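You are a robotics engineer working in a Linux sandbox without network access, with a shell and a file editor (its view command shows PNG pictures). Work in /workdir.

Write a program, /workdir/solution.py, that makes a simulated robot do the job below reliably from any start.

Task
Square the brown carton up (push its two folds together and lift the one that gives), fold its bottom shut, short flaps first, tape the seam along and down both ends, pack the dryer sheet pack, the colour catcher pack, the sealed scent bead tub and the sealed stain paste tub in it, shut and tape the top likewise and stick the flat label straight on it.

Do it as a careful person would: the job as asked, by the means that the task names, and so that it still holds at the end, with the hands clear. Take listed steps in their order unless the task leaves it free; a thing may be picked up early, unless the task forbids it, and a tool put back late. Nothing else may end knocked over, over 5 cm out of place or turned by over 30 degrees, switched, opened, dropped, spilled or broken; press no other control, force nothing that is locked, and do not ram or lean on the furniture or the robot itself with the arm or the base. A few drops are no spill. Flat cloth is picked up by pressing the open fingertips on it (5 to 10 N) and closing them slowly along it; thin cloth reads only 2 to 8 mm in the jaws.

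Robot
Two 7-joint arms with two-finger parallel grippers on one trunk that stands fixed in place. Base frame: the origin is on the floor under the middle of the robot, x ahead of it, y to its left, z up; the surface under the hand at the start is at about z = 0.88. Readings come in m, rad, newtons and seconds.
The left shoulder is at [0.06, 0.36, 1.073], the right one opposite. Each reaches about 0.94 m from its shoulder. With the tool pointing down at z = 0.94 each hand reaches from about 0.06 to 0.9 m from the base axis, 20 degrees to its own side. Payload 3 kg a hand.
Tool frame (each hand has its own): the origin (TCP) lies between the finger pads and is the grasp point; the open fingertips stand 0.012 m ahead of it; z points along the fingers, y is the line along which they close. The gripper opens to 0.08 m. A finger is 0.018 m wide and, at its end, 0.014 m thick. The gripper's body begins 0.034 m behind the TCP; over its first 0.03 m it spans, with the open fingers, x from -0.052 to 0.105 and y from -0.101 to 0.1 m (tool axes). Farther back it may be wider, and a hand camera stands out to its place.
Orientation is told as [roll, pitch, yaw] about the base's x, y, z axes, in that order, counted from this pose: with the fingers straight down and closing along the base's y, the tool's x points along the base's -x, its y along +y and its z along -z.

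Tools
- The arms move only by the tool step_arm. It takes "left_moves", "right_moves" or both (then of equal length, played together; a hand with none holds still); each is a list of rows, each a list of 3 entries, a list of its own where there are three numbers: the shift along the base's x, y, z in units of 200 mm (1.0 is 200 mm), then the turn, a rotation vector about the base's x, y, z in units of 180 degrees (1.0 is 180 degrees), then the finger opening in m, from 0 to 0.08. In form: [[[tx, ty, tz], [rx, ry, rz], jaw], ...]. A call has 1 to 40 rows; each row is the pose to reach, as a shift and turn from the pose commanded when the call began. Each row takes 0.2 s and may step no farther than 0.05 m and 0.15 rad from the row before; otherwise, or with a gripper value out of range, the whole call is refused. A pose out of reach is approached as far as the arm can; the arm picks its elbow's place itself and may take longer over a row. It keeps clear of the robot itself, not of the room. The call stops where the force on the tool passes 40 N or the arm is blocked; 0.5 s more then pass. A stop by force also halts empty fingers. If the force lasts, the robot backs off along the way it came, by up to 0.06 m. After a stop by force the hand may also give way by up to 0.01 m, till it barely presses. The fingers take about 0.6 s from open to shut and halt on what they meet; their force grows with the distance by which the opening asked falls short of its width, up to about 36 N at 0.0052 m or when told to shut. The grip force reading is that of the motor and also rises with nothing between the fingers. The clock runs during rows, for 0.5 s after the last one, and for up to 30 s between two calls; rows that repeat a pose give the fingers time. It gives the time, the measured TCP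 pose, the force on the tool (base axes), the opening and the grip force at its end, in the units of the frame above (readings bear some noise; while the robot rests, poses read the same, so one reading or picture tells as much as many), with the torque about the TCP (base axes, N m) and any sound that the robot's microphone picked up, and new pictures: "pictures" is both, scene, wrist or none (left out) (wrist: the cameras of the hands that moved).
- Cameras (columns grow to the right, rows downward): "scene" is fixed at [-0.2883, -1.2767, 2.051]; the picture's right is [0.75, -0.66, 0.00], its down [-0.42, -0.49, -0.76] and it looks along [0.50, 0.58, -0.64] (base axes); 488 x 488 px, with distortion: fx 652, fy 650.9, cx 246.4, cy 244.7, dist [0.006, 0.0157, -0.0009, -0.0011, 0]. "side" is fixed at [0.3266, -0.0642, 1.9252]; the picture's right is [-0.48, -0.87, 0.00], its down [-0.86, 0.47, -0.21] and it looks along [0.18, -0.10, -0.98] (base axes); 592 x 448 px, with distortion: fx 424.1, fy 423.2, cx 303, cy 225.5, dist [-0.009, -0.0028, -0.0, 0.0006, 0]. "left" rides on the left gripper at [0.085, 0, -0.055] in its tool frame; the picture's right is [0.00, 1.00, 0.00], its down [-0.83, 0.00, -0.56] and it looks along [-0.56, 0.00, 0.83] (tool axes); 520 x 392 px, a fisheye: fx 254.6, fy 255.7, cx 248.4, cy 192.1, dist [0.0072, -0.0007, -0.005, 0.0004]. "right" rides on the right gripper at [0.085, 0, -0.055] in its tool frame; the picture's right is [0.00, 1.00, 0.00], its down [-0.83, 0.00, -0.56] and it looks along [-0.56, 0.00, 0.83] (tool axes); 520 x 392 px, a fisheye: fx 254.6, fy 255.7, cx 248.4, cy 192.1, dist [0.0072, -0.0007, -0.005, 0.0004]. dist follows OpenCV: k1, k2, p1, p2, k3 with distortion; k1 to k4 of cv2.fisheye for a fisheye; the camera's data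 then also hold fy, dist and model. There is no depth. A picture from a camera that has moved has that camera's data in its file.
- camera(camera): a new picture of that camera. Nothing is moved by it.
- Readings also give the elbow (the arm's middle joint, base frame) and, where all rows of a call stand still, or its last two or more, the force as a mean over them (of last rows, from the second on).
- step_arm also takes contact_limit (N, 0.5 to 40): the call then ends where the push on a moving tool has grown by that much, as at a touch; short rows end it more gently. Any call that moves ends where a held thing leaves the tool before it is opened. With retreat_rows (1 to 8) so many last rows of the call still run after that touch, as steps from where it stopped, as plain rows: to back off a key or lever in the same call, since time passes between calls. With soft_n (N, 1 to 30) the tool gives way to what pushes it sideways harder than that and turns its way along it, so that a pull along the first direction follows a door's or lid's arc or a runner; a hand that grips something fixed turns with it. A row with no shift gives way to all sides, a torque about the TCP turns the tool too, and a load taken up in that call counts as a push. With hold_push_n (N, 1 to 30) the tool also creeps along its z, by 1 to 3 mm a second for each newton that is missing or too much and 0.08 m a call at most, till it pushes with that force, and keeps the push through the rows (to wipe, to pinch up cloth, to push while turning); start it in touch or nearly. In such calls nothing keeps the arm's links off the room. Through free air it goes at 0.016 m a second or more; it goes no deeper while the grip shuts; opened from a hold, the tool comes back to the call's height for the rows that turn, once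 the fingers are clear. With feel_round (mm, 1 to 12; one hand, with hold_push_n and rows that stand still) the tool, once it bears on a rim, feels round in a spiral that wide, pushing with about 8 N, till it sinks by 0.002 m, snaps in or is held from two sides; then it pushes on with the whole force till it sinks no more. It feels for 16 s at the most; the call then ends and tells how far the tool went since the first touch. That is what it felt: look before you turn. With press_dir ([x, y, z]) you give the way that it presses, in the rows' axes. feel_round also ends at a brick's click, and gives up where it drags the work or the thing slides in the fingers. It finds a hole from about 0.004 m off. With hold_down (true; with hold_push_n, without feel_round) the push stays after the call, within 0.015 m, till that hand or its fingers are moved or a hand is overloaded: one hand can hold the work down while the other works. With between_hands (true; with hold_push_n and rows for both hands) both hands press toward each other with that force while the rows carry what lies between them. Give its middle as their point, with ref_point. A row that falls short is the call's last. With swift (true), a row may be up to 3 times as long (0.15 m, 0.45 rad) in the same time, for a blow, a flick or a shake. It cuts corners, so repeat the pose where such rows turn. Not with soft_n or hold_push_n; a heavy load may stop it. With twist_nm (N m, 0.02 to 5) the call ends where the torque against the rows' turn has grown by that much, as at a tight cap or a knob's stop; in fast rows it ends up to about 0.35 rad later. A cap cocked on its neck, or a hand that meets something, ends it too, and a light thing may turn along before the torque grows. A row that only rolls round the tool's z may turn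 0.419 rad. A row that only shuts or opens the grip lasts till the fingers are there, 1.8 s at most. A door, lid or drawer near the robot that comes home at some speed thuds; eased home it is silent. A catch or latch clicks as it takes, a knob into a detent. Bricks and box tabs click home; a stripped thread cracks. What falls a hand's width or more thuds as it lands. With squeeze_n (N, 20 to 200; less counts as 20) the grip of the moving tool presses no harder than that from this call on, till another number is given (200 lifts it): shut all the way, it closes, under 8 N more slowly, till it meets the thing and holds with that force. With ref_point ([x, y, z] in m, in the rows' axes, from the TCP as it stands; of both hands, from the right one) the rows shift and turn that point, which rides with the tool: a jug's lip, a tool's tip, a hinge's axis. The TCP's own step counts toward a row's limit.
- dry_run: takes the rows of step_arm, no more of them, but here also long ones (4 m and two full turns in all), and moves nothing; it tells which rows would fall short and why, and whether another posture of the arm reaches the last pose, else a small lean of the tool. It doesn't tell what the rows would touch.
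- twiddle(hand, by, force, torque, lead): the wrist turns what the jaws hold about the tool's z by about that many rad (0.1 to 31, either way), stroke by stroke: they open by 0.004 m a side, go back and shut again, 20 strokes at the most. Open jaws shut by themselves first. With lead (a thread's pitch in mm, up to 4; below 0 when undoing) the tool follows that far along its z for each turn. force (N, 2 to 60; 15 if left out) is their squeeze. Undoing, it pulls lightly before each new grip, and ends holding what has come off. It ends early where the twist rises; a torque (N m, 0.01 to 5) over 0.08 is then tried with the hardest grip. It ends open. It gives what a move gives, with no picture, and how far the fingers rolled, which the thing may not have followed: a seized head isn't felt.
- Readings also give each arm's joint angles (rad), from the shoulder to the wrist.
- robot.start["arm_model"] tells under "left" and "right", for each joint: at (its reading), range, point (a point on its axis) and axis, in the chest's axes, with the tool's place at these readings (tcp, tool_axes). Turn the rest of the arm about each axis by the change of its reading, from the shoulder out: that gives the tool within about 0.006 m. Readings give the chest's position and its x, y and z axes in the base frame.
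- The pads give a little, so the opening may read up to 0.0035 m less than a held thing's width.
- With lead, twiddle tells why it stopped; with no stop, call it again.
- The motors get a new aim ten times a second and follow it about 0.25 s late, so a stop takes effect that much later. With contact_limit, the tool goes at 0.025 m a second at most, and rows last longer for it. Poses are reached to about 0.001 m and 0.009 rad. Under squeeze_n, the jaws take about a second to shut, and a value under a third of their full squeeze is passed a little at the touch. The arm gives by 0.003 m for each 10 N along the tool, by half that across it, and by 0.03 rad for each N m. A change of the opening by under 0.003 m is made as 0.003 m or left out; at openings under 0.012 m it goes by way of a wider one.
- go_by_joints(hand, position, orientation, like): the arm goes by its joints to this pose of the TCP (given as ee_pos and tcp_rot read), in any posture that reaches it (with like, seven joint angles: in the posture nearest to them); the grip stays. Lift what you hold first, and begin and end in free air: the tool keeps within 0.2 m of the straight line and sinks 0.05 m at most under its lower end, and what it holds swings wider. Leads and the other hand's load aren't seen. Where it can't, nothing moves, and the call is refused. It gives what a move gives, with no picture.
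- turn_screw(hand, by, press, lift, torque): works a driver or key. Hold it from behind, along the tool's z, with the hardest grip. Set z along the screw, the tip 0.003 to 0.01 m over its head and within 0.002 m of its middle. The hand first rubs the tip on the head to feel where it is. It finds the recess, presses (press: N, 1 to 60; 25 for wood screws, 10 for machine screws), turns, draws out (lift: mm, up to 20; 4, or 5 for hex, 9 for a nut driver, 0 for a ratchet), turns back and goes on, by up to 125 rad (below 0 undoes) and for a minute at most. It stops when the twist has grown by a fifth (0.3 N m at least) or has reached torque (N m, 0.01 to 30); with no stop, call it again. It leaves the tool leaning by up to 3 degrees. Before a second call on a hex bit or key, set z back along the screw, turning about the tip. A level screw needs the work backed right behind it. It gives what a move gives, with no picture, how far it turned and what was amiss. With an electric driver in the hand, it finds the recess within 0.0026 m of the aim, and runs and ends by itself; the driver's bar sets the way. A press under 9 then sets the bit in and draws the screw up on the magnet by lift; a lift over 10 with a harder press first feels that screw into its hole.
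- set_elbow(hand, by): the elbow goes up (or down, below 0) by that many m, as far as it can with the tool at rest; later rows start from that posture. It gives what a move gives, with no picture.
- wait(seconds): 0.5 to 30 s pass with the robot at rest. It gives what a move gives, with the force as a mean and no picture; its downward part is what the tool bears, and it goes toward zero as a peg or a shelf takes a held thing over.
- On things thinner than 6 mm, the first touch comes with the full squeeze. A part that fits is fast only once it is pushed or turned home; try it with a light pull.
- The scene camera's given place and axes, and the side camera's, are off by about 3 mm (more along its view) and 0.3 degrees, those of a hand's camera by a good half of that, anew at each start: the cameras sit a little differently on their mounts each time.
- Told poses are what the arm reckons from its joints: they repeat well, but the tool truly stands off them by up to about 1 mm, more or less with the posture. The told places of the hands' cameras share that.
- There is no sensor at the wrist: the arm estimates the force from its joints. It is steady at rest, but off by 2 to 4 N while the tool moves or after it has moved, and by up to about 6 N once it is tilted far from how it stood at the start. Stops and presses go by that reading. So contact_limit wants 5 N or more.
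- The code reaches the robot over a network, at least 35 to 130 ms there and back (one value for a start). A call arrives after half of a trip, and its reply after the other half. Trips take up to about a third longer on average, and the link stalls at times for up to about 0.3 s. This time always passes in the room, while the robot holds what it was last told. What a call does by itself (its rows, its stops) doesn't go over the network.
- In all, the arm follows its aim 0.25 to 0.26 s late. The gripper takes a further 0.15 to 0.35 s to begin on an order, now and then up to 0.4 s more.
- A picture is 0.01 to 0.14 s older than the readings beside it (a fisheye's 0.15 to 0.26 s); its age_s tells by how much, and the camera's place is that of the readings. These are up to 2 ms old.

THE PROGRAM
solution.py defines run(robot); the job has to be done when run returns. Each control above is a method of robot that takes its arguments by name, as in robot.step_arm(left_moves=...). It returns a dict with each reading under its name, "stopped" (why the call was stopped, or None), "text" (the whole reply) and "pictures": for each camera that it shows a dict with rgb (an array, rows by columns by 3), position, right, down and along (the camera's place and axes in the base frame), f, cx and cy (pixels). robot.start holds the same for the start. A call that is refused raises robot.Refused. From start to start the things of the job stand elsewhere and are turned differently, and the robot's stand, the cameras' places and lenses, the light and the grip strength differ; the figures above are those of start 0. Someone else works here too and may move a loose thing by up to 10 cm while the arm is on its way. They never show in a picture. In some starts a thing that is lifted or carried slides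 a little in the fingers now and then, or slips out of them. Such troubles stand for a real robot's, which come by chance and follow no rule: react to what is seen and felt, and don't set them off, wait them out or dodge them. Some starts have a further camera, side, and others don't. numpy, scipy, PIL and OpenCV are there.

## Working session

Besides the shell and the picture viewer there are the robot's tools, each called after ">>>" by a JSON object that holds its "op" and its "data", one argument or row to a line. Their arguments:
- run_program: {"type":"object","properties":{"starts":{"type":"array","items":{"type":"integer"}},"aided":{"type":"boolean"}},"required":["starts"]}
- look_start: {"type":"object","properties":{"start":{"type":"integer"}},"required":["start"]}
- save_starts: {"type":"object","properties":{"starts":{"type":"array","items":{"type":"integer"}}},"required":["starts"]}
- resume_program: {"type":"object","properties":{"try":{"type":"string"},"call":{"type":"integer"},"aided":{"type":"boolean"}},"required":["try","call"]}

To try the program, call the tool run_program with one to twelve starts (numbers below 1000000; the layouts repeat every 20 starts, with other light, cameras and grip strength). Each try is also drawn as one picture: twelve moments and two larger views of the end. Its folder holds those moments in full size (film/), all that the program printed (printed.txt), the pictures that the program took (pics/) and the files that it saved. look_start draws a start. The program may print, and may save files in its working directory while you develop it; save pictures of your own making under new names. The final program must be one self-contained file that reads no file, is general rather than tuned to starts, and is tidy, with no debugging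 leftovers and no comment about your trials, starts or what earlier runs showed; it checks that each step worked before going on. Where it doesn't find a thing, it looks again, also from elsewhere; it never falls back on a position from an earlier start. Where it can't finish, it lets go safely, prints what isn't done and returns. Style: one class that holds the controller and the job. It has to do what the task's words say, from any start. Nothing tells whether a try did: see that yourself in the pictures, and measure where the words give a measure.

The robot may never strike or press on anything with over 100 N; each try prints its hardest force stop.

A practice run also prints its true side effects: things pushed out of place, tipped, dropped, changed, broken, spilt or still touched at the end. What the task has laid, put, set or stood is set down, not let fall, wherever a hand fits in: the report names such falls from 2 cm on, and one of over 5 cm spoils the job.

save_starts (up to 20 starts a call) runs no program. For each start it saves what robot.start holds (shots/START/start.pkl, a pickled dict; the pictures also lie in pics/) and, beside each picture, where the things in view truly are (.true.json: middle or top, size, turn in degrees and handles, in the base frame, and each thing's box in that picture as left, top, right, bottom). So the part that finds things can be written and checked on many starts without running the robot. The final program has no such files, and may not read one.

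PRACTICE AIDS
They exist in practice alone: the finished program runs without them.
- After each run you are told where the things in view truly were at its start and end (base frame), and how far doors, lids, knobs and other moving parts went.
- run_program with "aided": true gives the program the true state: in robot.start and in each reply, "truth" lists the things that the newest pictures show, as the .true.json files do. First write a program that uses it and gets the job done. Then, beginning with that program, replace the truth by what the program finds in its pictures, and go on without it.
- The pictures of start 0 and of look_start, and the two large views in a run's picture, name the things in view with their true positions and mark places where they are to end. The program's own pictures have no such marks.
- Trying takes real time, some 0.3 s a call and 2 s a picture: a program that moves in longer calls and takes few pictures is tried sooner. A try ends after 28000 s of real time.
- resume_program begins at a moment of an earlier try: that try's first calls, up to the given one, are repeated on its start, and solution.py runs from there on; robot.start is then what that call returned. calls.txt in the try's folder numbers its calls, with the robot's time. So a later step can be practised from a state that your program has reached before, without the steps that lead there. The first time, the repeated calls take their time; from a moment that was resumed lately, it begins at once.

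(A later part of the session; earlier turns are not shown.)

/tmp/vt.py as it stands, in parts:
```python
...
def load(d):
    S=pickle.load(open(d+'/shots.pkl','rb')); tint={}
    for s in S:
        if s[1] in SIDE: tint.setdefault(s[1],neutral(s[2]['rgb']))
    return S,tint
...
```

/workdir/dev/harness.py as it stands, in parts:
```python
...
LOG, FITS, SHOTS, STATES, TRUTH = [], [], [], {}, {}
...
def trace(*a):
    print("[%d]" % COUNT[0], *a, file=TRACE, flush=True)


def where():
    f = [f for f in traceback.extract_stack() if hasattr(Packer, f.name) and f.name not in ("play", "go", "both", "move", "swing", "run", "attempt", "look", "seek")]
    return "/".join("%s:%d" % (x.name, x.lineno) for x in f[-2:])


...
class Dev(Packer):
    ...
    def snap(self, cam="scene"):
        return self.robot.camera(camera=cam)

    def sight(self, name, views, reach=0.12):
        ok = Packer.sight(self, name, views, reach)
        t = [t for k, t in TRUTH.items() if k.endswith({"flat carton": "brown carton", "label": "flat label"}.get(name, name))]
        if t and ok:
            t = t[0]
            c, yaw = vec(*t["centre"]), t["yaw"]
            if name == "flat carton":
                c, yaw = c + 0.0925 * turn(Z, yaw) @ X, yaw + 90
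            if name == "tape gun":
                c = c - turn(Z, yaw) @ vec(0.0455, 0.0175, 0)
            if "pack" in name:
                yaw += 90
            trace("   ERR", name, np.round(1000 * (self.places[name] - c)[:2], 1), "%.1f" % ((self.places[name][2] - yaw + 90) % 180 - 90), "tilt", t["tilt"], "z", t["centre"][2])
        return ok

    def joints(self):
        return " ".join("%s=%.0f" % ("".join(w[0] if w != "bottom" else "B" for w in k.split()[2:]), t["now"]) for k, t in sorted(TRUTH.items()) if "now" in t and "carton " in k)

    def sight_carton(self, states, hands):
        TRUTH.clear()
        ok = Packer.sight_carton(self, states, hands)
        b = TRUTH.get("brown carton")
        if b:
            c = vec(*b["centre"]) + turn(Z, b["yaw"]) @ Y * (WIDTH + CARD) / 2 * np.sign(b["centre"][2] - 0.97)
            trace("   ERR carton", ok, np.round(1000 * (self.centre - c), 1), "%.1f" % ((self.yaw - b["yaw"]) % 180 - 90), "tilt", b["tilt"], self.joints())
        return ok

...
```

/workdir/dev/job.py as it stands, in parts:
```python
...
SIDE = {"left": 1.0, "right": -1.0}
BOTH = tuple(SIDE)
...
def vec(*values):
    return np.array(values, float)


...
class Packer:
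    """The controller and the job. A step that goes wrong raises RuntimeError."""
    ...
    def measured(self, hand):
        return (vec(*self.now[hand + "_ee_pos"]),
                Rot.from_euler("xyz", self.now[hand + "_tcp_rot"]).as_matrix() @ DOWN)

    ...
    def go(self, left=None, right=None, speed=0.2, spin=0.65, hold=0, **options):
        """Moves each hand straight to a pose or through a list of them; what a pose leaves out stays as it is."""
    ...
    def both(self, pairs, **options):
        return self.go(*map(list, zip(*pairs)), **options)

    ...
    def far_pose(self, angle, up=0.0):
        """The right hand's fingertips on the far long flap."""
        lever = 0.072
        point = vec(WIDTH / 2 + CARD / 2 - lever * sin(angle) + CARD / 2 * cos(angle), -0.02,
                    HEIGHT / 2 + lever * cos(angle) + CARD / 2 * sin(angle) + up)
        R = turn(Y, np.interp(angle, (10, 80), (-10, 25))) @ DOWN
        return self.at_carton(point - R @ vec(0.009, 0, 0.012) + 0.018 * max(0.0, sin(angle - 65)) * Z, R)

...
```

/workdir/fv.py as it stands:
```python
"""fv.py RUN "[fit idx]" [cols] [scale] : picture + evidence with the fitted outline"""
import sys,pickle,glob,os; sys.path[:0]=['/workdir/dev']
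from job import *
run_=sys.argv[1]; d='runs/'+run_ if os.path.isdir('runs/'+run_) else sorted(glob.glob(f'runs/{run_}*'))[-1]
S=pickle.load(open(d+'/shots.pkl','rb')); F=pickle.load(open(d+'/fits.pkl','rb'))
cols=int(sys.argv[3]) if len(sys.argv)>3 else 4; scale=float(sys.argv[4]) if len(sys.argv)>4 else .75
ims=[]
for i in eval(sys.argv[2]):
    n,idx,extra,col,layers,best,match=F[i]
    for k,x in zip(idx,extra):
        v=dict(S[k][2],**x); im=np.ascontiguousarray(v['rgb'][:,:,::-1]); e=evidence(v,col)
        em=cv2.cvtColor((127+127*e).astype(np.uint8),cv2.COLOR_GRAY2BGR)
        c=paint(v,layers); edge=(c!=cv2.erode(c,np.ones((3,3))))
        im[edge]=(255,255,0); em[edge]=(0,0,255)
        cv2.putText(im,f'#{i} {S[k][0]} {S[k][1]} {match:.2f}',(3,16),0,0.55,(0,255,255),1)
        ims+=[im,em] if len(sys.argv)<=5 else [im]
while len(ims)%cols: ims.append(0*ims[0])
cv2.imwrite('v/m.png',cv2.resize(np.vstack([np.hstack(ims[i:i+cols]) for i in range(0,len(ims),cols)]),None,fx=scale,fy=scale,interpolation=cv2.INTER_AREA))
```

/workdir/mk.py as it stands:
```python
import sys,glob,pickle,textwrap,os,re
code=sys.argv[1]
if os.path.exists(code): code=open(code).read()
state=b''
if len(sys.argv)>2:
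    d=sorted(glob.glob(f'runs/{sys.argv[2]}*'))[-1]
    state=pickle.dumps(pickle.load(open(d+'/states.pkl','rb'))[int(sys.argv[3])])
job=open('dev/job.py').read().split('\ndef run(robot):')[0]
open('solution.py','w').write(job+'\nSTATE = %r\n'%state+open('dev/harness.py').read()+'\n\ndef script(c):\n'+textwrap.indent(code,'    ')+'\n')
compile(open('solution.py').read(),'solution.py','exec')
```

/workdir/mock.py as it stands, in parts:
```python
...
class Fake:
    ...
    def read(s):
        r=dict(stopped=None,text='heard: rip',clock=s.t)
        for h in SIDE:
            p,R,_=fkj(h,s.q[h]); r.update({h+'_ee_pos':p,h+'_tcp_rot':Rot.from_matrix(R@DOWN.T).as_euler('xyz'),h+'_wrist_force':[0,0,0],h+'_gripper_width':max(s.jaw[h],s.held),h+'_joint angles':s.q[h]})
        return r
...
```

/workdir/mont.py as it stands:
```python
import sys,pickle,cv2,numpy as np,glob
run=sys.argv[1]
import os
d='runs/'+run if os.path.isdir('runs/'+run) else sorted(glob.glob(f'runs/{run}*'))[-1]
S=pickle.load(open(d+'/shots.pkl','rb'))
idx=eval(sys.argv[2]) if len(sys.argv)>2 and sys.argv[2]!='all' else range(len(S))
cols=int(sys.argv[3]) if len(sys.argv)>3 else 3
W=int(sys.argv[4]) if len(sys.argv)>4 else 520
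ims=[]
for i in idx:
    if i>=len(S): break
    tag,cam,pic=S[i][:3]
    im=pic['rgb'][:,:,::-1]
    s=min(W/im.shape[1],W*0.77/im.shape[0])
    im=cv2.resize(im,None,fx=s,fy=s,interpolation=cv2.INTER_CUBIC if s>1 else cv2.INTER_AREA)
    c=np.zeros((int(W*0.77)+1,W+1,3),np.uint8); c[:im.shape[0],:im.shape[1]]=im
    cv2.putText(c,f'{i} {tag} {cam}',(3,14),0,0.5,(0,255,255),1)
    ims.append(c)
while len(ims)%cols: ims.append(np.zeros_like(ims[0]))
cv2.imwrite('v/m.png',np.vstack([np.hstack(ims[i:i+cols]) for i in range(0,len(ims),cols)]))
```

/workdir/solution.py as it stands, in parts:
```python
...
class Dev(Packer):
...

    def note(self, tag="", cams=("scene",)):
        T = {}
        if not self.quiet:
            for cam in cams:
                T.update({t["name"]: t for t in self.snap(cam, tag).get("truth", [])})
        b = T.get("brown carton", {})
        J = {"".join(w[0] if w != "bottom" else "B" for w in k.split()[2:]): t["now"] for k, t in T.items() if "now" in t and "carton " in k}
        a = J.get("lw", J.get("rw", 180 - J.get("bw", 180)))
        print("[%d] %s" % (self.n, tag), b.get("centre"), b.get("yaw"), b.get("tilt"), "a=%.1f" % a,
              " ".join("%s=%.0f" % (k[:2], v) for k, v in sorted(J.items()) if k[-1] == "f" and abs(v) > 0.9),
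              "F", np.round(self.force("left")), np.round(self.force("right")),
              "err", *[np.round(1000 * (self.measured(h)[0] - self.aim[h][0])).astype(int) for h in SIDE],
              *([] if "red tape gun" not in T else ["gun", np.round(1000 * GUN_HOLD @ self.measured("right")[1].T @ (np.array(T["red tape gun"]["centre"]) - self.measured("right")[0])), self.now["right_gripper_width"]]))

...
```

```bash
cd /workdir && python3 mk.py "c.tries=1
c.part(0,10)
c.tries=3
c.part(11,11)
c.tries=1
c.part(12)"
```

```text
(no output)
```

>>> {"op": "run_program", "data": {
  "starts": [6],
  "aided": true
}}

```text
start 6: the program ran to its end; ended at 154 s after 59 calls; force stops 1, the hardest at 46 N; side effects: welcome left bottom is still touched; welcome back bottom is still touched; welcome front bottom is still touched; picture: runs/065_start6/film.png
truly, at the start (base frame, m): brown carton middle [0.521, -0.093, 0.882], turned -81.0 degrees; dryer sheet pack middle [0.52, 0.225, 0.917], turned -90.0 degrees; brown carton inside top [0.482, -0.099, 0.976], turned -81.0 degrees; colour catcher pack middle [0.52, 0.115, 0.915], turned -90.0 degrees; sealed scent bead tub middle [0.44, 0.225, 0.916], turned -90.0 degrees; sealed stain paste tub middle [0.44, 0.115, 0.912], turned -90.0 degrees; flat label middle [0.64, 0.17, 0.967], turned -90.0 degrees; label feeder middle [0.666, 0.17, 0.929], turned -90.0 degrees; brown carton back top flap middle [0.642, -0.261, 0.892], turned to 0.0 degrees (shut 90.0, open 0.0); brown carton back wall middle [0.55, -0.275, 0.892], turned to 178.0 degrees (shut 90.0, open 0.0); brown carton right top flap middle [0.64, -0.274, 0.885], turned to -0.0 degrees (shut 90.0, open 0.0); carton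 leaflet middle [0.806, -0.166, 1.013], turned -90.0 degrees; brown carton right wall middle [0.552, -0.288, 0.885], turned to 2.0 degrees (shut 90.0, open 0.0); supplies work board middle [0.565, 0.17, 0.886], turned -90.0 degrees; brown carton back bottom flap middle [0.459, -0.29, 0.892], turned to 0.0 degrees (shut 90.0, open 0.0); brown carton right bottom flap middle [0.465, -0.302, 0.885], turned to -0.0 degrees (shut 90.0, open 0.0)
truly, at the end (base frame, m): brown carton middle [0.394, -0.173, 1.019], turned -94.0 degrees; dryer sheet pack middle [0.52, 0.225, 0.917], turned -90.0 degrees; brown carton inside top [0.488, -0.179, 1.059], turned -94.0 degrees; colour catcher pack middle [0.52, 0.115, 0.915], turned -90.0 degrees; sealed scent bead tub middle [0.44, 0.225, 0.916], turned -90.0 degrees; sealed stain paste tub middle [0.44, 0.115, 0.912], turned -90.0 degrees; flat label middle [0.64, 0.17, 0.967], turned -90.0 degrees; brown carton back bottom flap middle [0.555, -0.18, 1.103], turned to 36.0 degrees (shut 90.0, open 0.0); brown carton left bottom flap middle [0.493, -0.117, 1.063], turned to 87.5 degrees (shut 90.0, open 0.0); brown carton front bottom flap middle [0.407, -0.174, 1.11], turned to 15.9 degrees (shut 90.0, open 0.0); brown carton left wall middle [0.495, -0.07, 1.019], turned to 90.8 degrees (shut 90.0, open 0.0); brown carton right bottom flap middle [0.484, -0.237, 1.065], turned to 85.1 degrees (shut 90.0, open 0.0); brown carton back wall middle [0.582, -0.182, 1.019], turned to 89.2 degrees (shut 90.0, open 0.0); brown carton right wall middle [0.482, -0.284, 1.019], turned to 90.8 degrees (shut 90.0, open 0.0); brown carton left top flap middle [0.495, -0.071, 0.93], turned to 0.0 degrees (shut 90.0, open 0.0); brown carton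 front top flap middle [0.394, -0.173, 0.926], turned to -0.4 degrees (shut 90.0, open 0.0)
truly, parts that move: brown carton back top flap turns from 90 (shut) to 0 (open) degrees: 0 at the start, -0.2 to 0.1 on the way, -0.2 at the end; brown carton back wall turns from 90 (shut) to 0 (open) degrees: 178 at the start, 46.7 to 178 on the way, 89.2 at the end; brown carton right top flap turns from 90 (shut) to 0 (open) degrees: -0 at the start, -0 to -0 on the way, -0 at the end; brown carton right wall turns from 90 (shut) to 0 (open) degrees: 2 at the start, 2 to 133.3 on the way, 90.8 at the end; brown carton back bottom flap turns from 90 (shut) to 0 (open) degrees: 0 at the start, -1.5 to 36 on the way, 36 at the end; brown carton right bottom flap turns from 90 (shut) to 0 (open) degrees: -0 at the start, -0 to 85.4 on the way, 85.1 at the end; brown carton left wall turns from 90 (shut) to 0 (open) degrees: 2 at the start, 2 to 133.3 on the way, 90.8 at the end; brown carton left bottom flap turns from 90 (shut) to 0 (open) degrees: 0 at the start, 0 to 88.6 on the way, 87.5 at the end
Trouble: stopped in row 15 (left hand): the force on the tool passed its limit at 46 N (the readings are from after the stop); the commanded pose is now the measured one.
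```

```bash
cd /workdir && cut -c1-220 runs/065_start6/trace.txt; python3 fv.py 065 "[2,3,4,6,8]" 4 0.75
```

```text
[0] FIT#0 calibrate:303 dark [-0.0014  0.001  -0.0035] match 0.56 0.1s
[0] FIT#1 calibrate:303 dark [-0.0011 -0.0004 -0.0013] match 0.59 0.0s
[0] STEP 0 find the work place
[1] survey:434/stand_back:287 t=4 l F[3, 1, 0] w80.0 r F[-1, 3, 1] w80.0 
[3] FIT#2 sight:1044/sight:335 card [ 0.5369 -0.1844  8.9062] match 0.73 0.2s
[3]    ERR flat carton [ 1.4 -0. ] -0.1 tilt 0 z 0.882
[4] survey:437 t=8 l F[1, 1, 0] w80.0 
[5] FIT#3 sight:1044/sight:335 not dark [0.6397 0.1696 0.625 ] match 0.54 0.5s
[5]    ERR label [-0.3 -0.4] -89.4 tilt 0 z 0.967
[5] STEP 1 square the carton up
[6] square_up:494/drag_flat:446 t=12 l F[3, -1, 0] w80.0 r F[1, -2, 2] w80.0 
[8] FIT#4 sight:1044/sight:335 card [ 0.5356 -0.1856  9.375 ] match 0.74 0.1s
[8]    ERR flat carton [ 0.2 -1.3] 0.4 tilt 0 z 0.882
[9] square_up:494/drag_flat:450 t=15 r F[1, 0, 1] w80.0 
[10] square_up:494/drag_flat:451 t=17 r F[0, -1, 3] w80.0 stopped in row 1 (right hand): the force on the tool changed by as much as was asked; the commanded pose now lies on the row's line, as far along as the tool got
[11] square_up:494/drag_flat:452 t=19 r F[3, -3, 8] w80.0 
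[12] square_up:494/drag_flat:453 t=20 r F[0, 1, -1] w80.0 
[13] square_up:494/drag_flat:446 t=22 l F[2, 1, -1] w80.0 r F[1, 2, 0] w80.0 
[15] FIT#5 sight:1044/sight:335 card [ 0.4769 -0.1713  0.    ] match 0.71 0.1s
[15]    ERR flat carton [-58.6  13.1] -9.0 tilt 0 z 0.882
[16] square_up:503 t=26 l F[1, 0, 0] w49.9 r F[0, -2, 2] w49.9 
[17] square_up:504 t=30 l F[2, 27, 6] w49.9 r F[0, -22, 3] w49.9 
[18] square_up:505 t=33 l F[2, 9, 1] w49.9 r F[0, -6, 3] w49.9 
[19] square_up:506 t=37 l F[1, -1, 0] w49.9 r F[-1, 0, 3] w49.9 
[20] square_up:507 t=41 r F[1, 1, 2] w49.9 
[21] square_up:508 t=44 l F[2, 15, 2] w50.2 r F[0, -14, 2] w52.1 
[22] square_up:510 t=47 l F[1, 5, -1] w49.9 r F[0, -3, 2] w51.2 
[23] square_up:510 t=50 l F[3, 2, -2] w49.9 r F[0, -5, 7] w51.2 
[24] square_up:510 t=52 l F[2, 2, -1] w49.9 r F[-1, 0, 13] w58.9 
[25] square_up:512 t=60 l F[1, 0, 2] w80.0 
[26] square_up:513 t=63 r F[0, -1, 4] w79.7 
[27] square_up:514 t=88 l F[4, 0, 2] w80.0 r F[0, 0, 4] w79.4 
[28] square_up:515 t=92 r F[2, 2, 6] w50.2 
[29] square_up:516 t=94 r F[1, 1, 0] w49.6 
[30] square_up:518 t=98 r F[-1, 2, 1] w59.5 
[31] square_up:519 t=102 r F[-1, 3, 0] w59.5 
[32] square_up:520/stand_back:287 t=105 l F[3, 0, 1] w80.0 r F[-1, 2, 0] w79.7 
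[34] FIT#6 sight_lying:1072/sight_lying:389 card [ 0.4775 -0.1916 -0.125   0.    ] match 0.66 0.3s
[34] STEP 2 stand it bottom up
[36] FIT#7 sight_lying:1072/sight_lying:389 card [ 0.4777 -0.1904  0.5     0.125 ] match 0.65 0.4s
[37] stand_up:563/roll_over:548 t=110 r F[0, -2, 2] w79.7 
[38] stand_up:563/roll_over:549 t=113 l F[0, 0, 0] w0.0 r F[-2, 2, 0] w69.8 
[39] stand_up:563/roll_over:550 t=116 l F[2, 0, 0] w0.0 r F[-2, 2, 0] w69.8 
[40] stand_up:563/roll_over:551 t=118 l F[3, 10, -1] w0.0 r F[-1, -8, -1] w69.4 
[41] stand_up:563/roll_over:552 t=118 l F[2, 10, 0] w0.0 r F[-1, -7, -2] w69.4 
[42] stand_up:563/roll_over:553 t=123 l F[2, 8, 1] w0.0 r F[-2, -6, 1] w69.4 
[43] stand_up:563/roll_over:554 t=124 l F[2, 1, 1] w0.0 r F[-2, 4, 0] w69.8 
[44] stand_up:563/roll_over:555 t=126 l F[1, 0, 1] w0.0 r F[-1, 3, -2] w69.8 
[45] roll_over:557/stand_back:287 t=128 l F[2, 0, 0] w79.4 r F[-2, 3, 0] w79.7 
[46] roll_over:558/relax:292 t=129 l F[2, 1, 2] w79.4 
[47] roll_over:558/relax:292 t=130 r F[0, 3, 0] w79.7 
[48] relax:293/stand_back:287 t=132 l F[2, 1, 1] w79.4 r F[-1, 2, 1] w79.7 
[50] FIT#8 sight_carton:1063/sight_carton:370 card [ 0.4965 -0.1701  3.25   -3.3125  1.75    0.625  -1.25    0.25  ] match 0.68 0.8s
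[50]    ERR carton True [ 2.3 -5.1  0.5] 0.2 tilt 90 bBf=0 fBf=0 lBf=-0 ltf=0 lw=87 rBf=0 rtf=-0 rw=87
[50] STEP 3 fold its bottom shut
[52] FIT#9 sight_carton:1063/sight_carton:370 card [ 0.4955 -0.1701  3.25   -3.      1.25    1.5    -0.625   0.625 ] match 0.68 0.5s
[52]    ERR carton True [ 1.3 -5.1  0.5] 0.2 tilt 90 bBf=0 fBf=0 lBf=-0 ltf=0 lw=87 rBf=0 rtf=-0 rw=87
[53] fold_flaps:635 t=136 l F[2, 0, 1] w79.4 r F[-1, 3, 0] w79.7 
[54] fold_flaps:636 t=140 l F[2, 2, 11] w78.4 r F[-1, 1, 11] w78.7 
[55] fold_flaps:637 t=143 l F[2, 1, 8] w39.7 r F[-3, 2, 14] w40.6 
[56] fold_flaps:638 t=145 r F[-1, 3, 0] w40.0 
[57] fold_flaps:639 t=150 r F[0, 0, 3] w80.0 
[58] fold_flaps:640 t=154 r F[3, -1, 4] w79.7 stopped in row 15 (left hand): the force on the tool passed its limit at 46 N (the readings are from after the stop); the commanded pose is now the measured one
[58] LET GO NoneType: None
```

View /workdir/v/m.png

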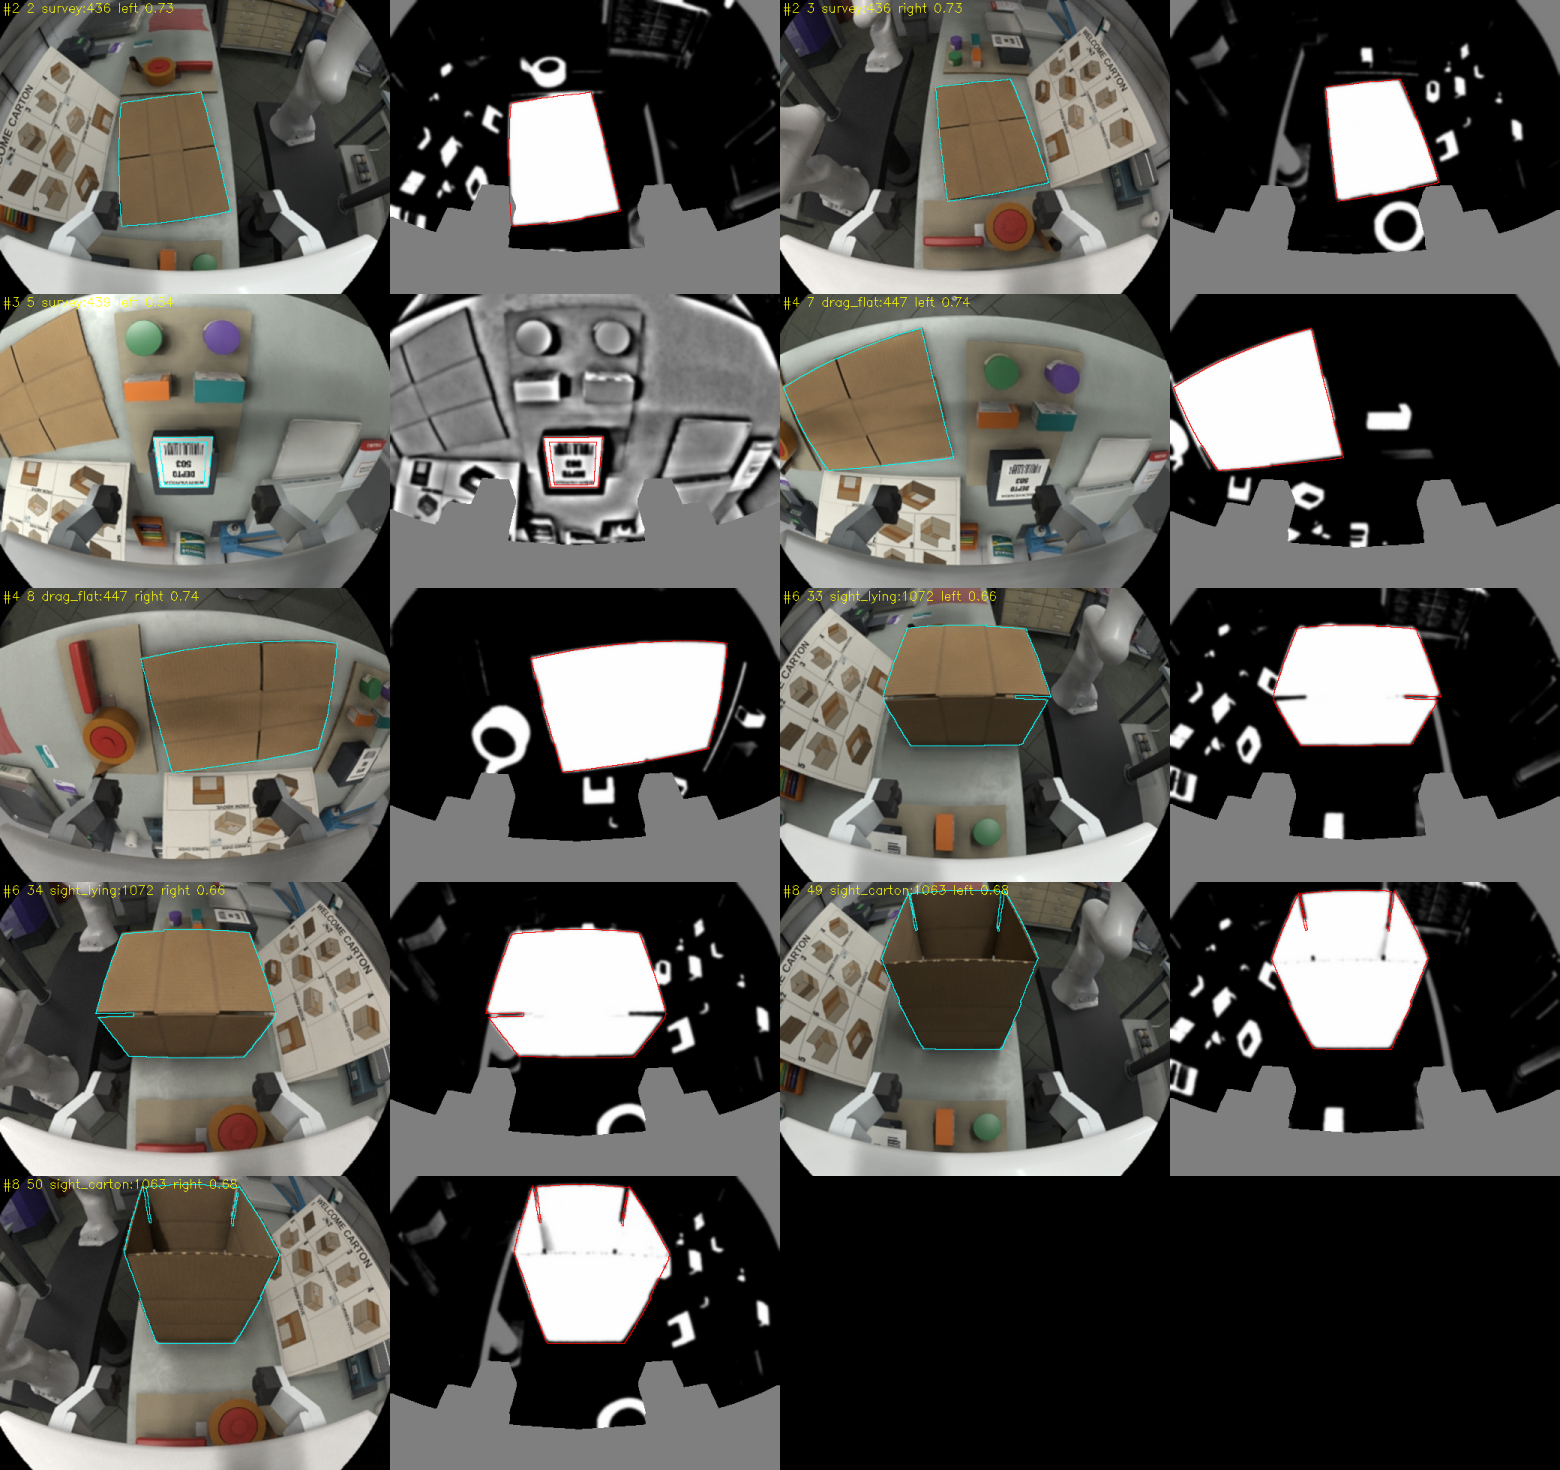

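View /workdir/runs/065_start6/film.png

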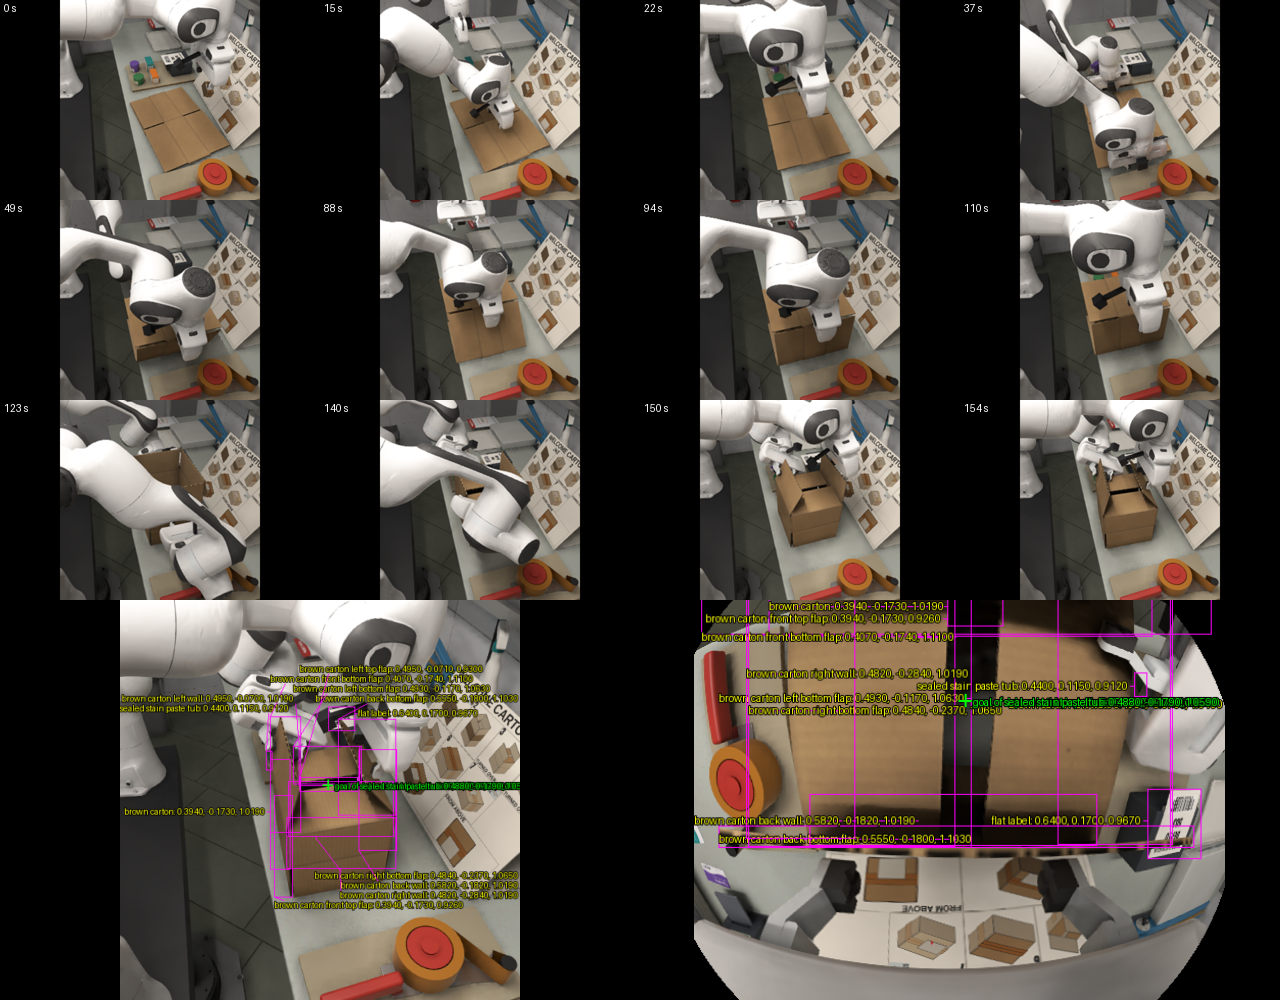

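```bash
cd /workdir && python3 - <<'EOF'
import pickle,numpy as np
L=pickle.load(open('runs/065_start6/log.pkl','rb'))
for i in range(52,59):
    n,k,r=L[i]
    print(i+1,n,{h:len(v) for h,v in k.items() if 'moves' in h})
    for h in('left','right'): print('   ',h,r[h+'_ee_pos'],r[h+'_tcp_rot'],r[h+'_wrist_force'],r[h+'_torque'],r[h+'_gripper_width'],r[h+'_grip_force'],r[h+'_joint angles'])
print(L[57][2]['text'][-700:])
EOF
ls runs/065_start6/film; python3 mont.py 065 "[-1]" 1 1100
```

```text
53 step_arm {'left_moves': 10, 'right_moves': 10}
    left [0.4139, -0.0235, 1.131] [1.578, 0.96, -3.081] [2.4, 0.5, 0.8] [0.06, 0.26, 0.18] 0.0794 0.1 [-0.635, -0.632, 1.107, 2.63, 2.267, 1.587, 1.569]
    right [0.4314, -0.3248, 1.1311] [-1.58, 0.962, -3.093] [-1.3, 2.9, 0.5] [0.21, -0.2, 0.1] 0.0797 0.1 [-0.115, -0.169, -0.367, 2.487, 1.15, 1.916, 1.365]
54 step_arm {'left_moves': 17, 'right_moves': 17}
    left [0.4207, -0.0903, 1.1042] [1.136, 0.902, 2.667] [1.7, 2.1, 10.9] [-0.08, -0.01, 0.37] 0.0784 0.1 [-0.848, -0.602, 1.363, 2.372, 2.014, 1.487, 1.662]
    right [0.4298, -0.2577, 1.1047] [-1.141, 0.911, -2.557] [-0.8, 1.0, 10.9] [0.26, -0.59, 0.17] 0.0787 0.0 [-0.026, -0.209, -0.215, 2.468, 1.031, 1.724, 1.398]
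55 step_arm {'left_moves': 10, 'right_moves': 10}
    left [0.4371, -0.0896, 1.0917] [1.149, 0.894, 2.676] [2.4, 1.2, 8.0] [-0.14, 0.23, 0.31] 0.0397 0.1 [-0.958, -0.569, 1.459, 2.335, 2.004, 1.487, 1.637]
    right [0.4464, -0.2561, 1.0935] [-1.14, 0.902, -2.554] [-3.4, 1.7, 14.4] [-0.12, -0.48, 0.0] 0.0406 1.2 [-0.017, -0.143, -0.209, 2.424, 1.042, 1.714, 1.386]
56 step_arm {'right_moves': 7}
    left [0.4366, -0.0902, 1.0921] [1.148, 0.897, 2.676] [-0.2, 1.0, 8.9] [-0.23, 0.14, 0.4] 0.0409 2.5 [-0.958, -0.569, 1.459, 2.335, 2.005, 1.489, 1.632]
    right [0.4488, -0.3162, 1.0945] [-1.149, 0.892, -2.559] [-0.9, 3.1, 0.3] [-0.01, -0.07, -0.05] 0.04 0.2 [-0.084, -0.08, -0.283, 2.344, 0.946, 1.824, 1.353]
57 step_arm {'right_moves': 25}
    left [0.4367, -0.0901, 1.0921] [1.151, 0.897, 2.676] [2.4, 1.6, 10.0] [-0.16, 0.19, 0.26] 0.0409 2.4 [-0.958, -0.567, 1.459, 2.335, 2.005, 1.487, 1.632]
    right [0.6113, -0.1838, 1.1497] [-0.005, -0.169, 0.059] [0.5, 0.3, 2.7] [-0.14, 0.14, -0.09] 0.08 0.0 [0.262, -0.04, 0.059, 1.957, -0.054, 1.063, 0.284]
58 step_arm {'right_moves': 20}
    left [0.4247, -0.0932, 1.0939] [1.142, 0.909, 2.637] [0.0, 1.7, 1.6] [0.03, 0.41, 0.03] 0.0375 1.9 [-0.916, -0.565, 1.431, 2.347, 1.991, 1.497, 1.616]
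    right [0.5565, -0.1904, 1.1323] [0.035, 0.192, 0.005] [2.8, -1.2, 4.5] [-0.07, 0.0, -0.3] 0.0797 0.0 [0.251, -0.002, 0.045, 1.881, 0.089, 1.438, 0.276]
59 camera {}
00_0s.png
01_15s.png
02_22s.png
03_37s.png
04_49s.png
05_88s.png
06_94s.png
07_110s.png
08_123s.png
09_140s.png
10_150s.png
11_154s.pngTraceback (most recent call last):
  File "<stdin>", line 6, in <module>
KeyError: 'left_ee_pos'
```

View /workdir/v/m.png

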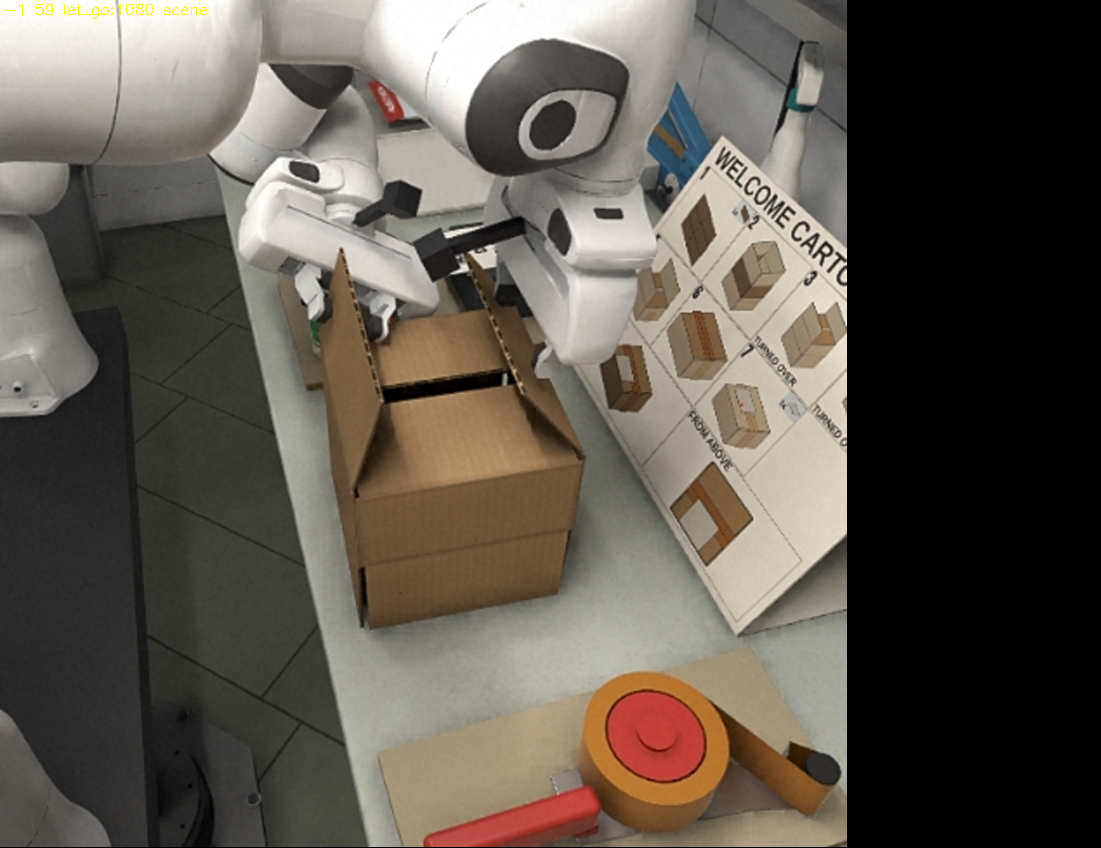

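```bash
cd /workdir && grep -n "def short_pose" -A52 dev/job_064.py | cut -c1-170; grep -h -A9 "== fold_flaps" runs/06[0-3]*/printed.txt runs/05[789]*/printed.txt | cut -c1-220; grep -h "Bf=" runs/030*/printed.txt | cut -c1-200 | head -20;  grep -h "tf=" runs/049*/printed.txt | cut -c1-200 | head
```

```text
253:    def short_pose(self, hand, angle, away=0.0, jaw=0.08, up=0.0):
254-        s = SIDE[hand]
255-        lever = 0.032
256-        point = vec(-0.034, s * (LENGTH / 2 + CARD / 2 - lever * sin(angle) + CARD / 2 * cos(angle) + away),
257-                    SHORT_HINGE + lever * cos(angle) + CARD / 2 * sin(angle) + up)
258-        R = turn(Y, 35) @ turn(X, s * 18 * angle / 92) @ tool(-s * Y, Z)
259-        return self.at_carton(point - R @ (TIP_EDGE - s * (jaw / 2 + 0.014) * Y), R, jaw)
260-
261-    def at_carton(self, p, R, jaw=0.08):
262-        return self.centre + turn(Z, self.yaw) @ p, turn(Z, self.yaw) @ R, jaw
263-
264-    def far_pose(self, angle, up=0.0):
265-        lever = 0.072
266-        point = vec(WIDTH / 2 + CARD / 2 - lever * sin(angle) + CARD / 2 * cos(angle), -0.02,
267-                    HEIGHT / 2 + lever * cos(angle) + CARD / 2 * sin(angle) + up)
268-        R = turn(Y, np.interp(angle, (10, 80), (-10, 25))) @ DOWN
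269-        return self.at_carton(point - R @ vec(0.009, 0, 0.012) + 0.018 * max(0.0, sin(angle - 65)) * Z, R)
270-
271-    def near_pose(self, angle, up=0.0, out=0.0):
272-        lever, jaw = 0.076, 0.035
273-        point = vec(-(WIDTH / 2 + CARD / 2 - lever * sin(angle) + CARD / 2 * cos(angle)), LENGTH / 2 - 0.02 + out,
274-                    HEIGHT / 2 + lever * cos(angle) + CARD / 2 * sin(angle) + up)
275-        R = turn(X, 25) @ tool(-Y, Z)
276-        return self.at_carton(point - R @ TIP_EDGE + jaw / 2 * X, R, jaw)
277-
278-    def fold_flaps(self):
279-        self.relax()
280-        self.find_carton("open")
281-        self.both([[self.short_pose(h, 0, away, up=up) for h in SIDE] for away, up in ((0.06, 0.08), (0.03, 0))])
282-        self.state()
283-        self.both([[self.short_pose(h, a) for h in SIDE] for a in (0, 15, 30, 45, 60, 70, 80, 90, 95)], speed=0.03)
284-        self.note("short")
285-        self.both([[self.short_pose(h, 95, jaw=jaw) for h in SIDE] for jaw in np.linspace(0.076, 0.04, 10)])
286-        self.note("pinch", ("scene", "right"))
287-        self.go(right=[self.short_pose("right", 95, jaw=0.04, up=0.005), self.short_pose("right", 95, 0.06, 0.04, 0.005)], speed=0.05)
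288-        self.go(right=[(self.aim["right"][0] + vec(0, -0.01, 0.15),), self.far_pose(-10, 0.06), self.far_pose(-10)])
289-        self.go(right=[self.far_pose(a) for a in (0, 10, 20, 30, 40, 50, 60, 70, 80, 92)], speed=0.05)
290-        self.note("far")
291-        self.go(left=[self.short_pose("left", 95, jaw=0.06, up=0.005), self.short_pose("left", 95, 0.06, 0.06, 0.005)], speed=0.05)
292-        self.go(left=[self.near_pose(10, out=0.05), self.near_pose(10)])
293-        self.go(left=[self.near_pose(a) for a in (20, 30, 40, 50, 60, 70, 80, 90, 94)], speed=0.05)
294-        self.note("near")
295-        self.go(right=self.far_pose(90, 0.08), left=self.near_pose(90, 0.08), speed=0.1)
296-        self.stand_back()
297-
298-    # ---- taping
299-
300-    def on_lid(self, across, along, up):
301-        return self.centre + turn(Z, self.yaw) @ vec(across, along, HEIGHT / 2 + CARD / 2 + up)
302-
303-    def take_gun(self):
304-        self.go(right=(self.spot + vec(-0.02, -0.35, 0.26), turn(Y, 10) @ DOWN))
305-        roller, G = self.find_gun()
== fold_flaps 55
[60] open [0.488, -0.165, 1.019] -90.0 90 a=89.5  F [ 1. -1.  1.] [-0.  0.  1.] err [-1  0  0] [ 0  0 -1] gun [278.  68. -63.] 0.0801
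[61]  t=125.6
     l p=[ 0.5096 -0.0145  1.1301] F=[1.5, -0.4, 0.7] T=[0.07, -0.3, -0.01] w=0.0798 q=[-0.97  0.    1.38  2.31  1.85  1.27  1.4 ]
     r p=[ 0.5096 -0.3157  1.1304] F=[-0.8, -1.2, 3.6] T=[-0.48, 0.27, 0.0] w=0.0801 q=[-0.21 -0.   -0.19  2.31  1.3   1.87  1.4 ]
[63] short [0.488, -0.165, 1.019] -90.0 90 a=89.3 lB=89 rB=88 F [2. 2. 8.] [-0. -2. 10.] err [1 1 2] [ 1 -1  3]
[66] pinch [0.489, -0.165, 1.019] -90.0 90 a=89.2 fB=32 lB=89 rB=88 F [ 1.  2. 10.] [-2. -4. 11.] err [0 0 3] [ 1 -1  4]
[70] far [0.484, -0.166, 1.019] -93.0 90 a=90.5 bB=89 bt=2 fB=32 lB=90 rB=90 F [ 0. -2. 10.] [-0.  2.  6.] err [-1 -2  2] [0 1 3]
[74] near [0.488, -0.165, 1.019] -93.0 90 a=90.3 bB=90 bt=3 fB=90 lB=90 rB=90 F [ 2. -1. 15.] [0. 0. 4.] err [1 0 5] [0 0 2]
== tape_seam 76
--
== fold_flaps 264
[269] open [0.487, -0.163, 0.927] 89.0 90 a=89.8 bt=1 rt=2 F [ 2. -1. -1.] [-0.  0.  2.] err [-1  0  0] [0 0 0] gun [279.  71. -62.] 0.0798
[270]  t=580.0
     l p=[ 0.5098 -0.0133  1.0383] F=[2.4, -0.4, -0.4] T=[0.06, -0.26, -0.09] w=0.0801 q=[-0.71  0.45  1.18  2.29  1.66  1.01  1.17]
     r p=[ 0.5067 -0.3136  1.0384] F=[-0.7, -1.4, 3.2] T=[-0.53, 0.16, -0.03] w=0.0798 q=[-0.08  0.17 -0.32  2.35  1.29  1.83  1.2 ]
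[272] short [0.488, -0.162, 0.927] 88.0 90 a=89.8 bt=1 fB=90 lB=90 lt=90 rB=90 rt=90 F [3. 1. 7.] [-2. -5. 10.] err [0 1 2] [ 1 -1  2]
[275] pinch [0.49, -0.163, 0.927] 89.0 90 a=89.8 bt=1 fB=90 ft=30 lB=90 lt=89 rB=90 rt=89 F [-1.  4. 10.] [-3. -3. 12.] err [-2  0  3] [-1 -1  4]
[279] far [0.49, -0.164, 0.927] 89.0 90 a=89.8 bB=90 bt=90 ft=29 lB=90 lt=90 rt=90 F [-1.  1.  9.] [ 2. -0.  6.] err [-1 -1  3] [1 1 3]
[283] near [0.49, -0.163, 0.927] 88.0 90 a=89.8 bB=90 bt=90 ft=90 lt=90 rB=90 rt=90 F [ 1.  0. 15.] [-1. -1.  6.] err [1 0 5] [1 1 2]
== tape_seam 285
--
== fold_flaps 44
[46] open None None None a=4.4  F [-1. -1. -1.] [ 1. -1. -0.] err [17  1 -1] [-1 -2  0]
Traceback (most recent call last):
  File "solution.py", line 588, in run
    script(c)
    ~~~~~~^^^
--
== fold_flaps 44
[46] open [0.349, -0.168, 1.019] -87.0 90 a=86.0  F [1. 0. 0.] [-0. -5.  1.] err [0 0 0] [0 1 0]
   [47] right hand out of reach, approached as far as the arm can: row 25 (row 25: joint 2, 7 at its end (1 is at the shoulder); short by 0.002 m and 0.157 rad)
[47]  t=118.2
     l p=[0.3606 0.0133 1.2107] F=[1.2, -0.9, -1.0] T=[-0.4, -0.12, -0.54] w=0.0801 q=[-0.34 -0.89  0.74  2.75  2.16  1.58  1.81]
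     r p=[ 0.3795 -0.3462  1.2126] F=[-2.0, -0.8, 0.3] T=[-0.43, 0.08, -0.67] w=0.0801 q=[ 0.94 -1.72 -1.21  2.71  0.09  1.04 -3.64]
   [48] right hand out of reach, approached as far as the arm can: row 3 (row 3: joint 2, 7 at its end (1 is at the shoulder); short by 0.008 m and 0.035 rad)
[49] short [0.349, -0.168, 1.019] -87.0 90 a=86.0  F [ 1. -1.  2.] [-0. -2.  3.] err [0 0 0] [0 0 0]
   [50] right hand out of reach, approached as far as the arm can: row 2 (row 2: joint 2, 7 at its end (1 is at the shoulder); short by 0.036 m and 0.105 rad)
[52] pinch [0.349, -0.168, 1.019] -87.0 90 a=86.0 ft=1 F [ 0. -1.  1.] [-0. -2.  1.] err [0 0 0] [0 0 0]
--
== fold_flaps 235
[237] open [0.447, -0.263, 1.019] 162.0 90 a=82.0 bB=10 bt=2 fB=52 lB=-7 rB=-7 rt=1 F [ 1. -1.  1.] [-0. -3. -1.] err [ 1 -1  0] [0 0 0]
   [238] left hand out of reach, approached as far as the arm can: row 17 (row 17: the arm would meet the other arm; short by 0.022 m and 0.07 rad) | right hand out of reach, approached as far as the arm can: row 17 (row
[238]  t=500.7
     l p=[ 0.254  -0.2966  1.2088] F=[-1.3, -2.8, -1.6] T=[-0.42, -0.35, -0.03] w=0.0801 q=[ 2.6   0.31 -1.28  1.95 -1.68  0.75 -0.49]
     r p=[ 0.5346 -0.4593  1.2094] F=[-2.4, 0.4, 0.2] T=[0.02, -0.14, 0.04] w=0.0798 q=[-0.39  0.96  0.59  0.5  -0.18  3.08  0.7 ]
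   [239] left hand out of reach, approached as far as the arm can: row 4 (row 4: the arm would meet the other arm; short by 0.004 m and 0.0 rad) | the right upper arm leant on something, up to 9 N
[240] short [0.446, -0.26, 1.019] 163.0 90 a=82.2 bB=10 fB=52 lB=-6 lt=1 rB=-7 rt=1 F [-2. -3. -0.] [-3. -1. -1.] err [0 0 0] [0 0 0]
   [241] left hand out of reach, approached as far as the arm can: row 1 (row 1: the arm would meet the other arm; short by 0.025 m and 0.052 rad)
[243] pinch [0.446, -0.26, 1.019] 163.0 90 a=82.2 bB=10 fB=52 lB=-6 lt=1 rB=-7 rt=1 F [-1. -2. -1.] [-2.  0. -1.] err [0 0 0] [0 0 0]
```

```bash
cd /workdir && python3 - <<'EOF'
s=open('dev/harness.py').read()
s=s.replace('''    def sight_carton(self''','''    def note(self, tag="", cams=("scene",)):
        TRUTH.clear()
        for cam in cams:
            self.snap(cam)
        b = TRUTH.get("brown carton", {})
        trace("NOTE", tag, b.get("centre"), b.get("yaw"), b.get("tilt"), self.joints("%.1f"), "F", *[np.round(self.now[h + "_wrist_force"]).astype(int) for h in SIDE],
              "err", *[np.round(1000 * (self.measured(h)[0] - self.aim[h][0])).astype(int) for h in SIDE])

    def sight_carton(self''',1).replace('''def joints(self):
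        return " ".join("%s=%.0f" % (''','''def joints(self, form="%.0f"):
        return " ".join(("%s=" + form) % (''').replace('''if "now" in t and "carton " in k)''','''if "now" in t and "carton " in k and abs(t["now"]) > 0.5)''')
s=s.replace('''        ok = Packer.sight(self, name, views, reach)
        t = [t for k, t in TRUTH.items() if''','''        ok = Packer.sight(self, name, views, reach)
        t = [t for shot in SHOTS[-len(views):] for k, t in shot[3].items() if''').replace('if "pack" in name:','if "pack" in name or name == "label":')
s=s.replace('"look", "seek")','"look", "seek", "sight", "sight_carton", "sight_lying", "find", "find_carton")')
open('dev/harness.py','w').write(s)
EOF
cat > /tmp/s.py <<'EOF'
short = c.short_pose
for angles in ((0, 15, 30, 45), (60, 70), (80,), (90, 95)):
    c.both([[short(hand, angle) for hand in BOTH] for angle in angles], speed=0.03)
    c.note(angles)
c.both([[short(hand, 95, jaw=jaw) for hand in BOTH] for jaw in np.linspace(0.076, 0.04, 10)])
c.note("pinch")
c.go(right=[short("right", 95, away, 0.04, 0.005) for away in (0, 0.06)], speed=0.05)
c.go(right=[(c.aim["right"][0] + vec(0, -0.01, 0.15),), c.far_pose(-10, 0.06), c.far_pose(-10)])
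c.note("far-10", ("scene", "right"))
for a in (10, 20, 30, 40, 50):
    c.go(right=c.far_pose(a), speed=0.05)
    c.note("far%d" % a, ("scene", "right"))
EOF
python3 mk.py /tmp/s.py 065 53
```

```text
(no output)
```

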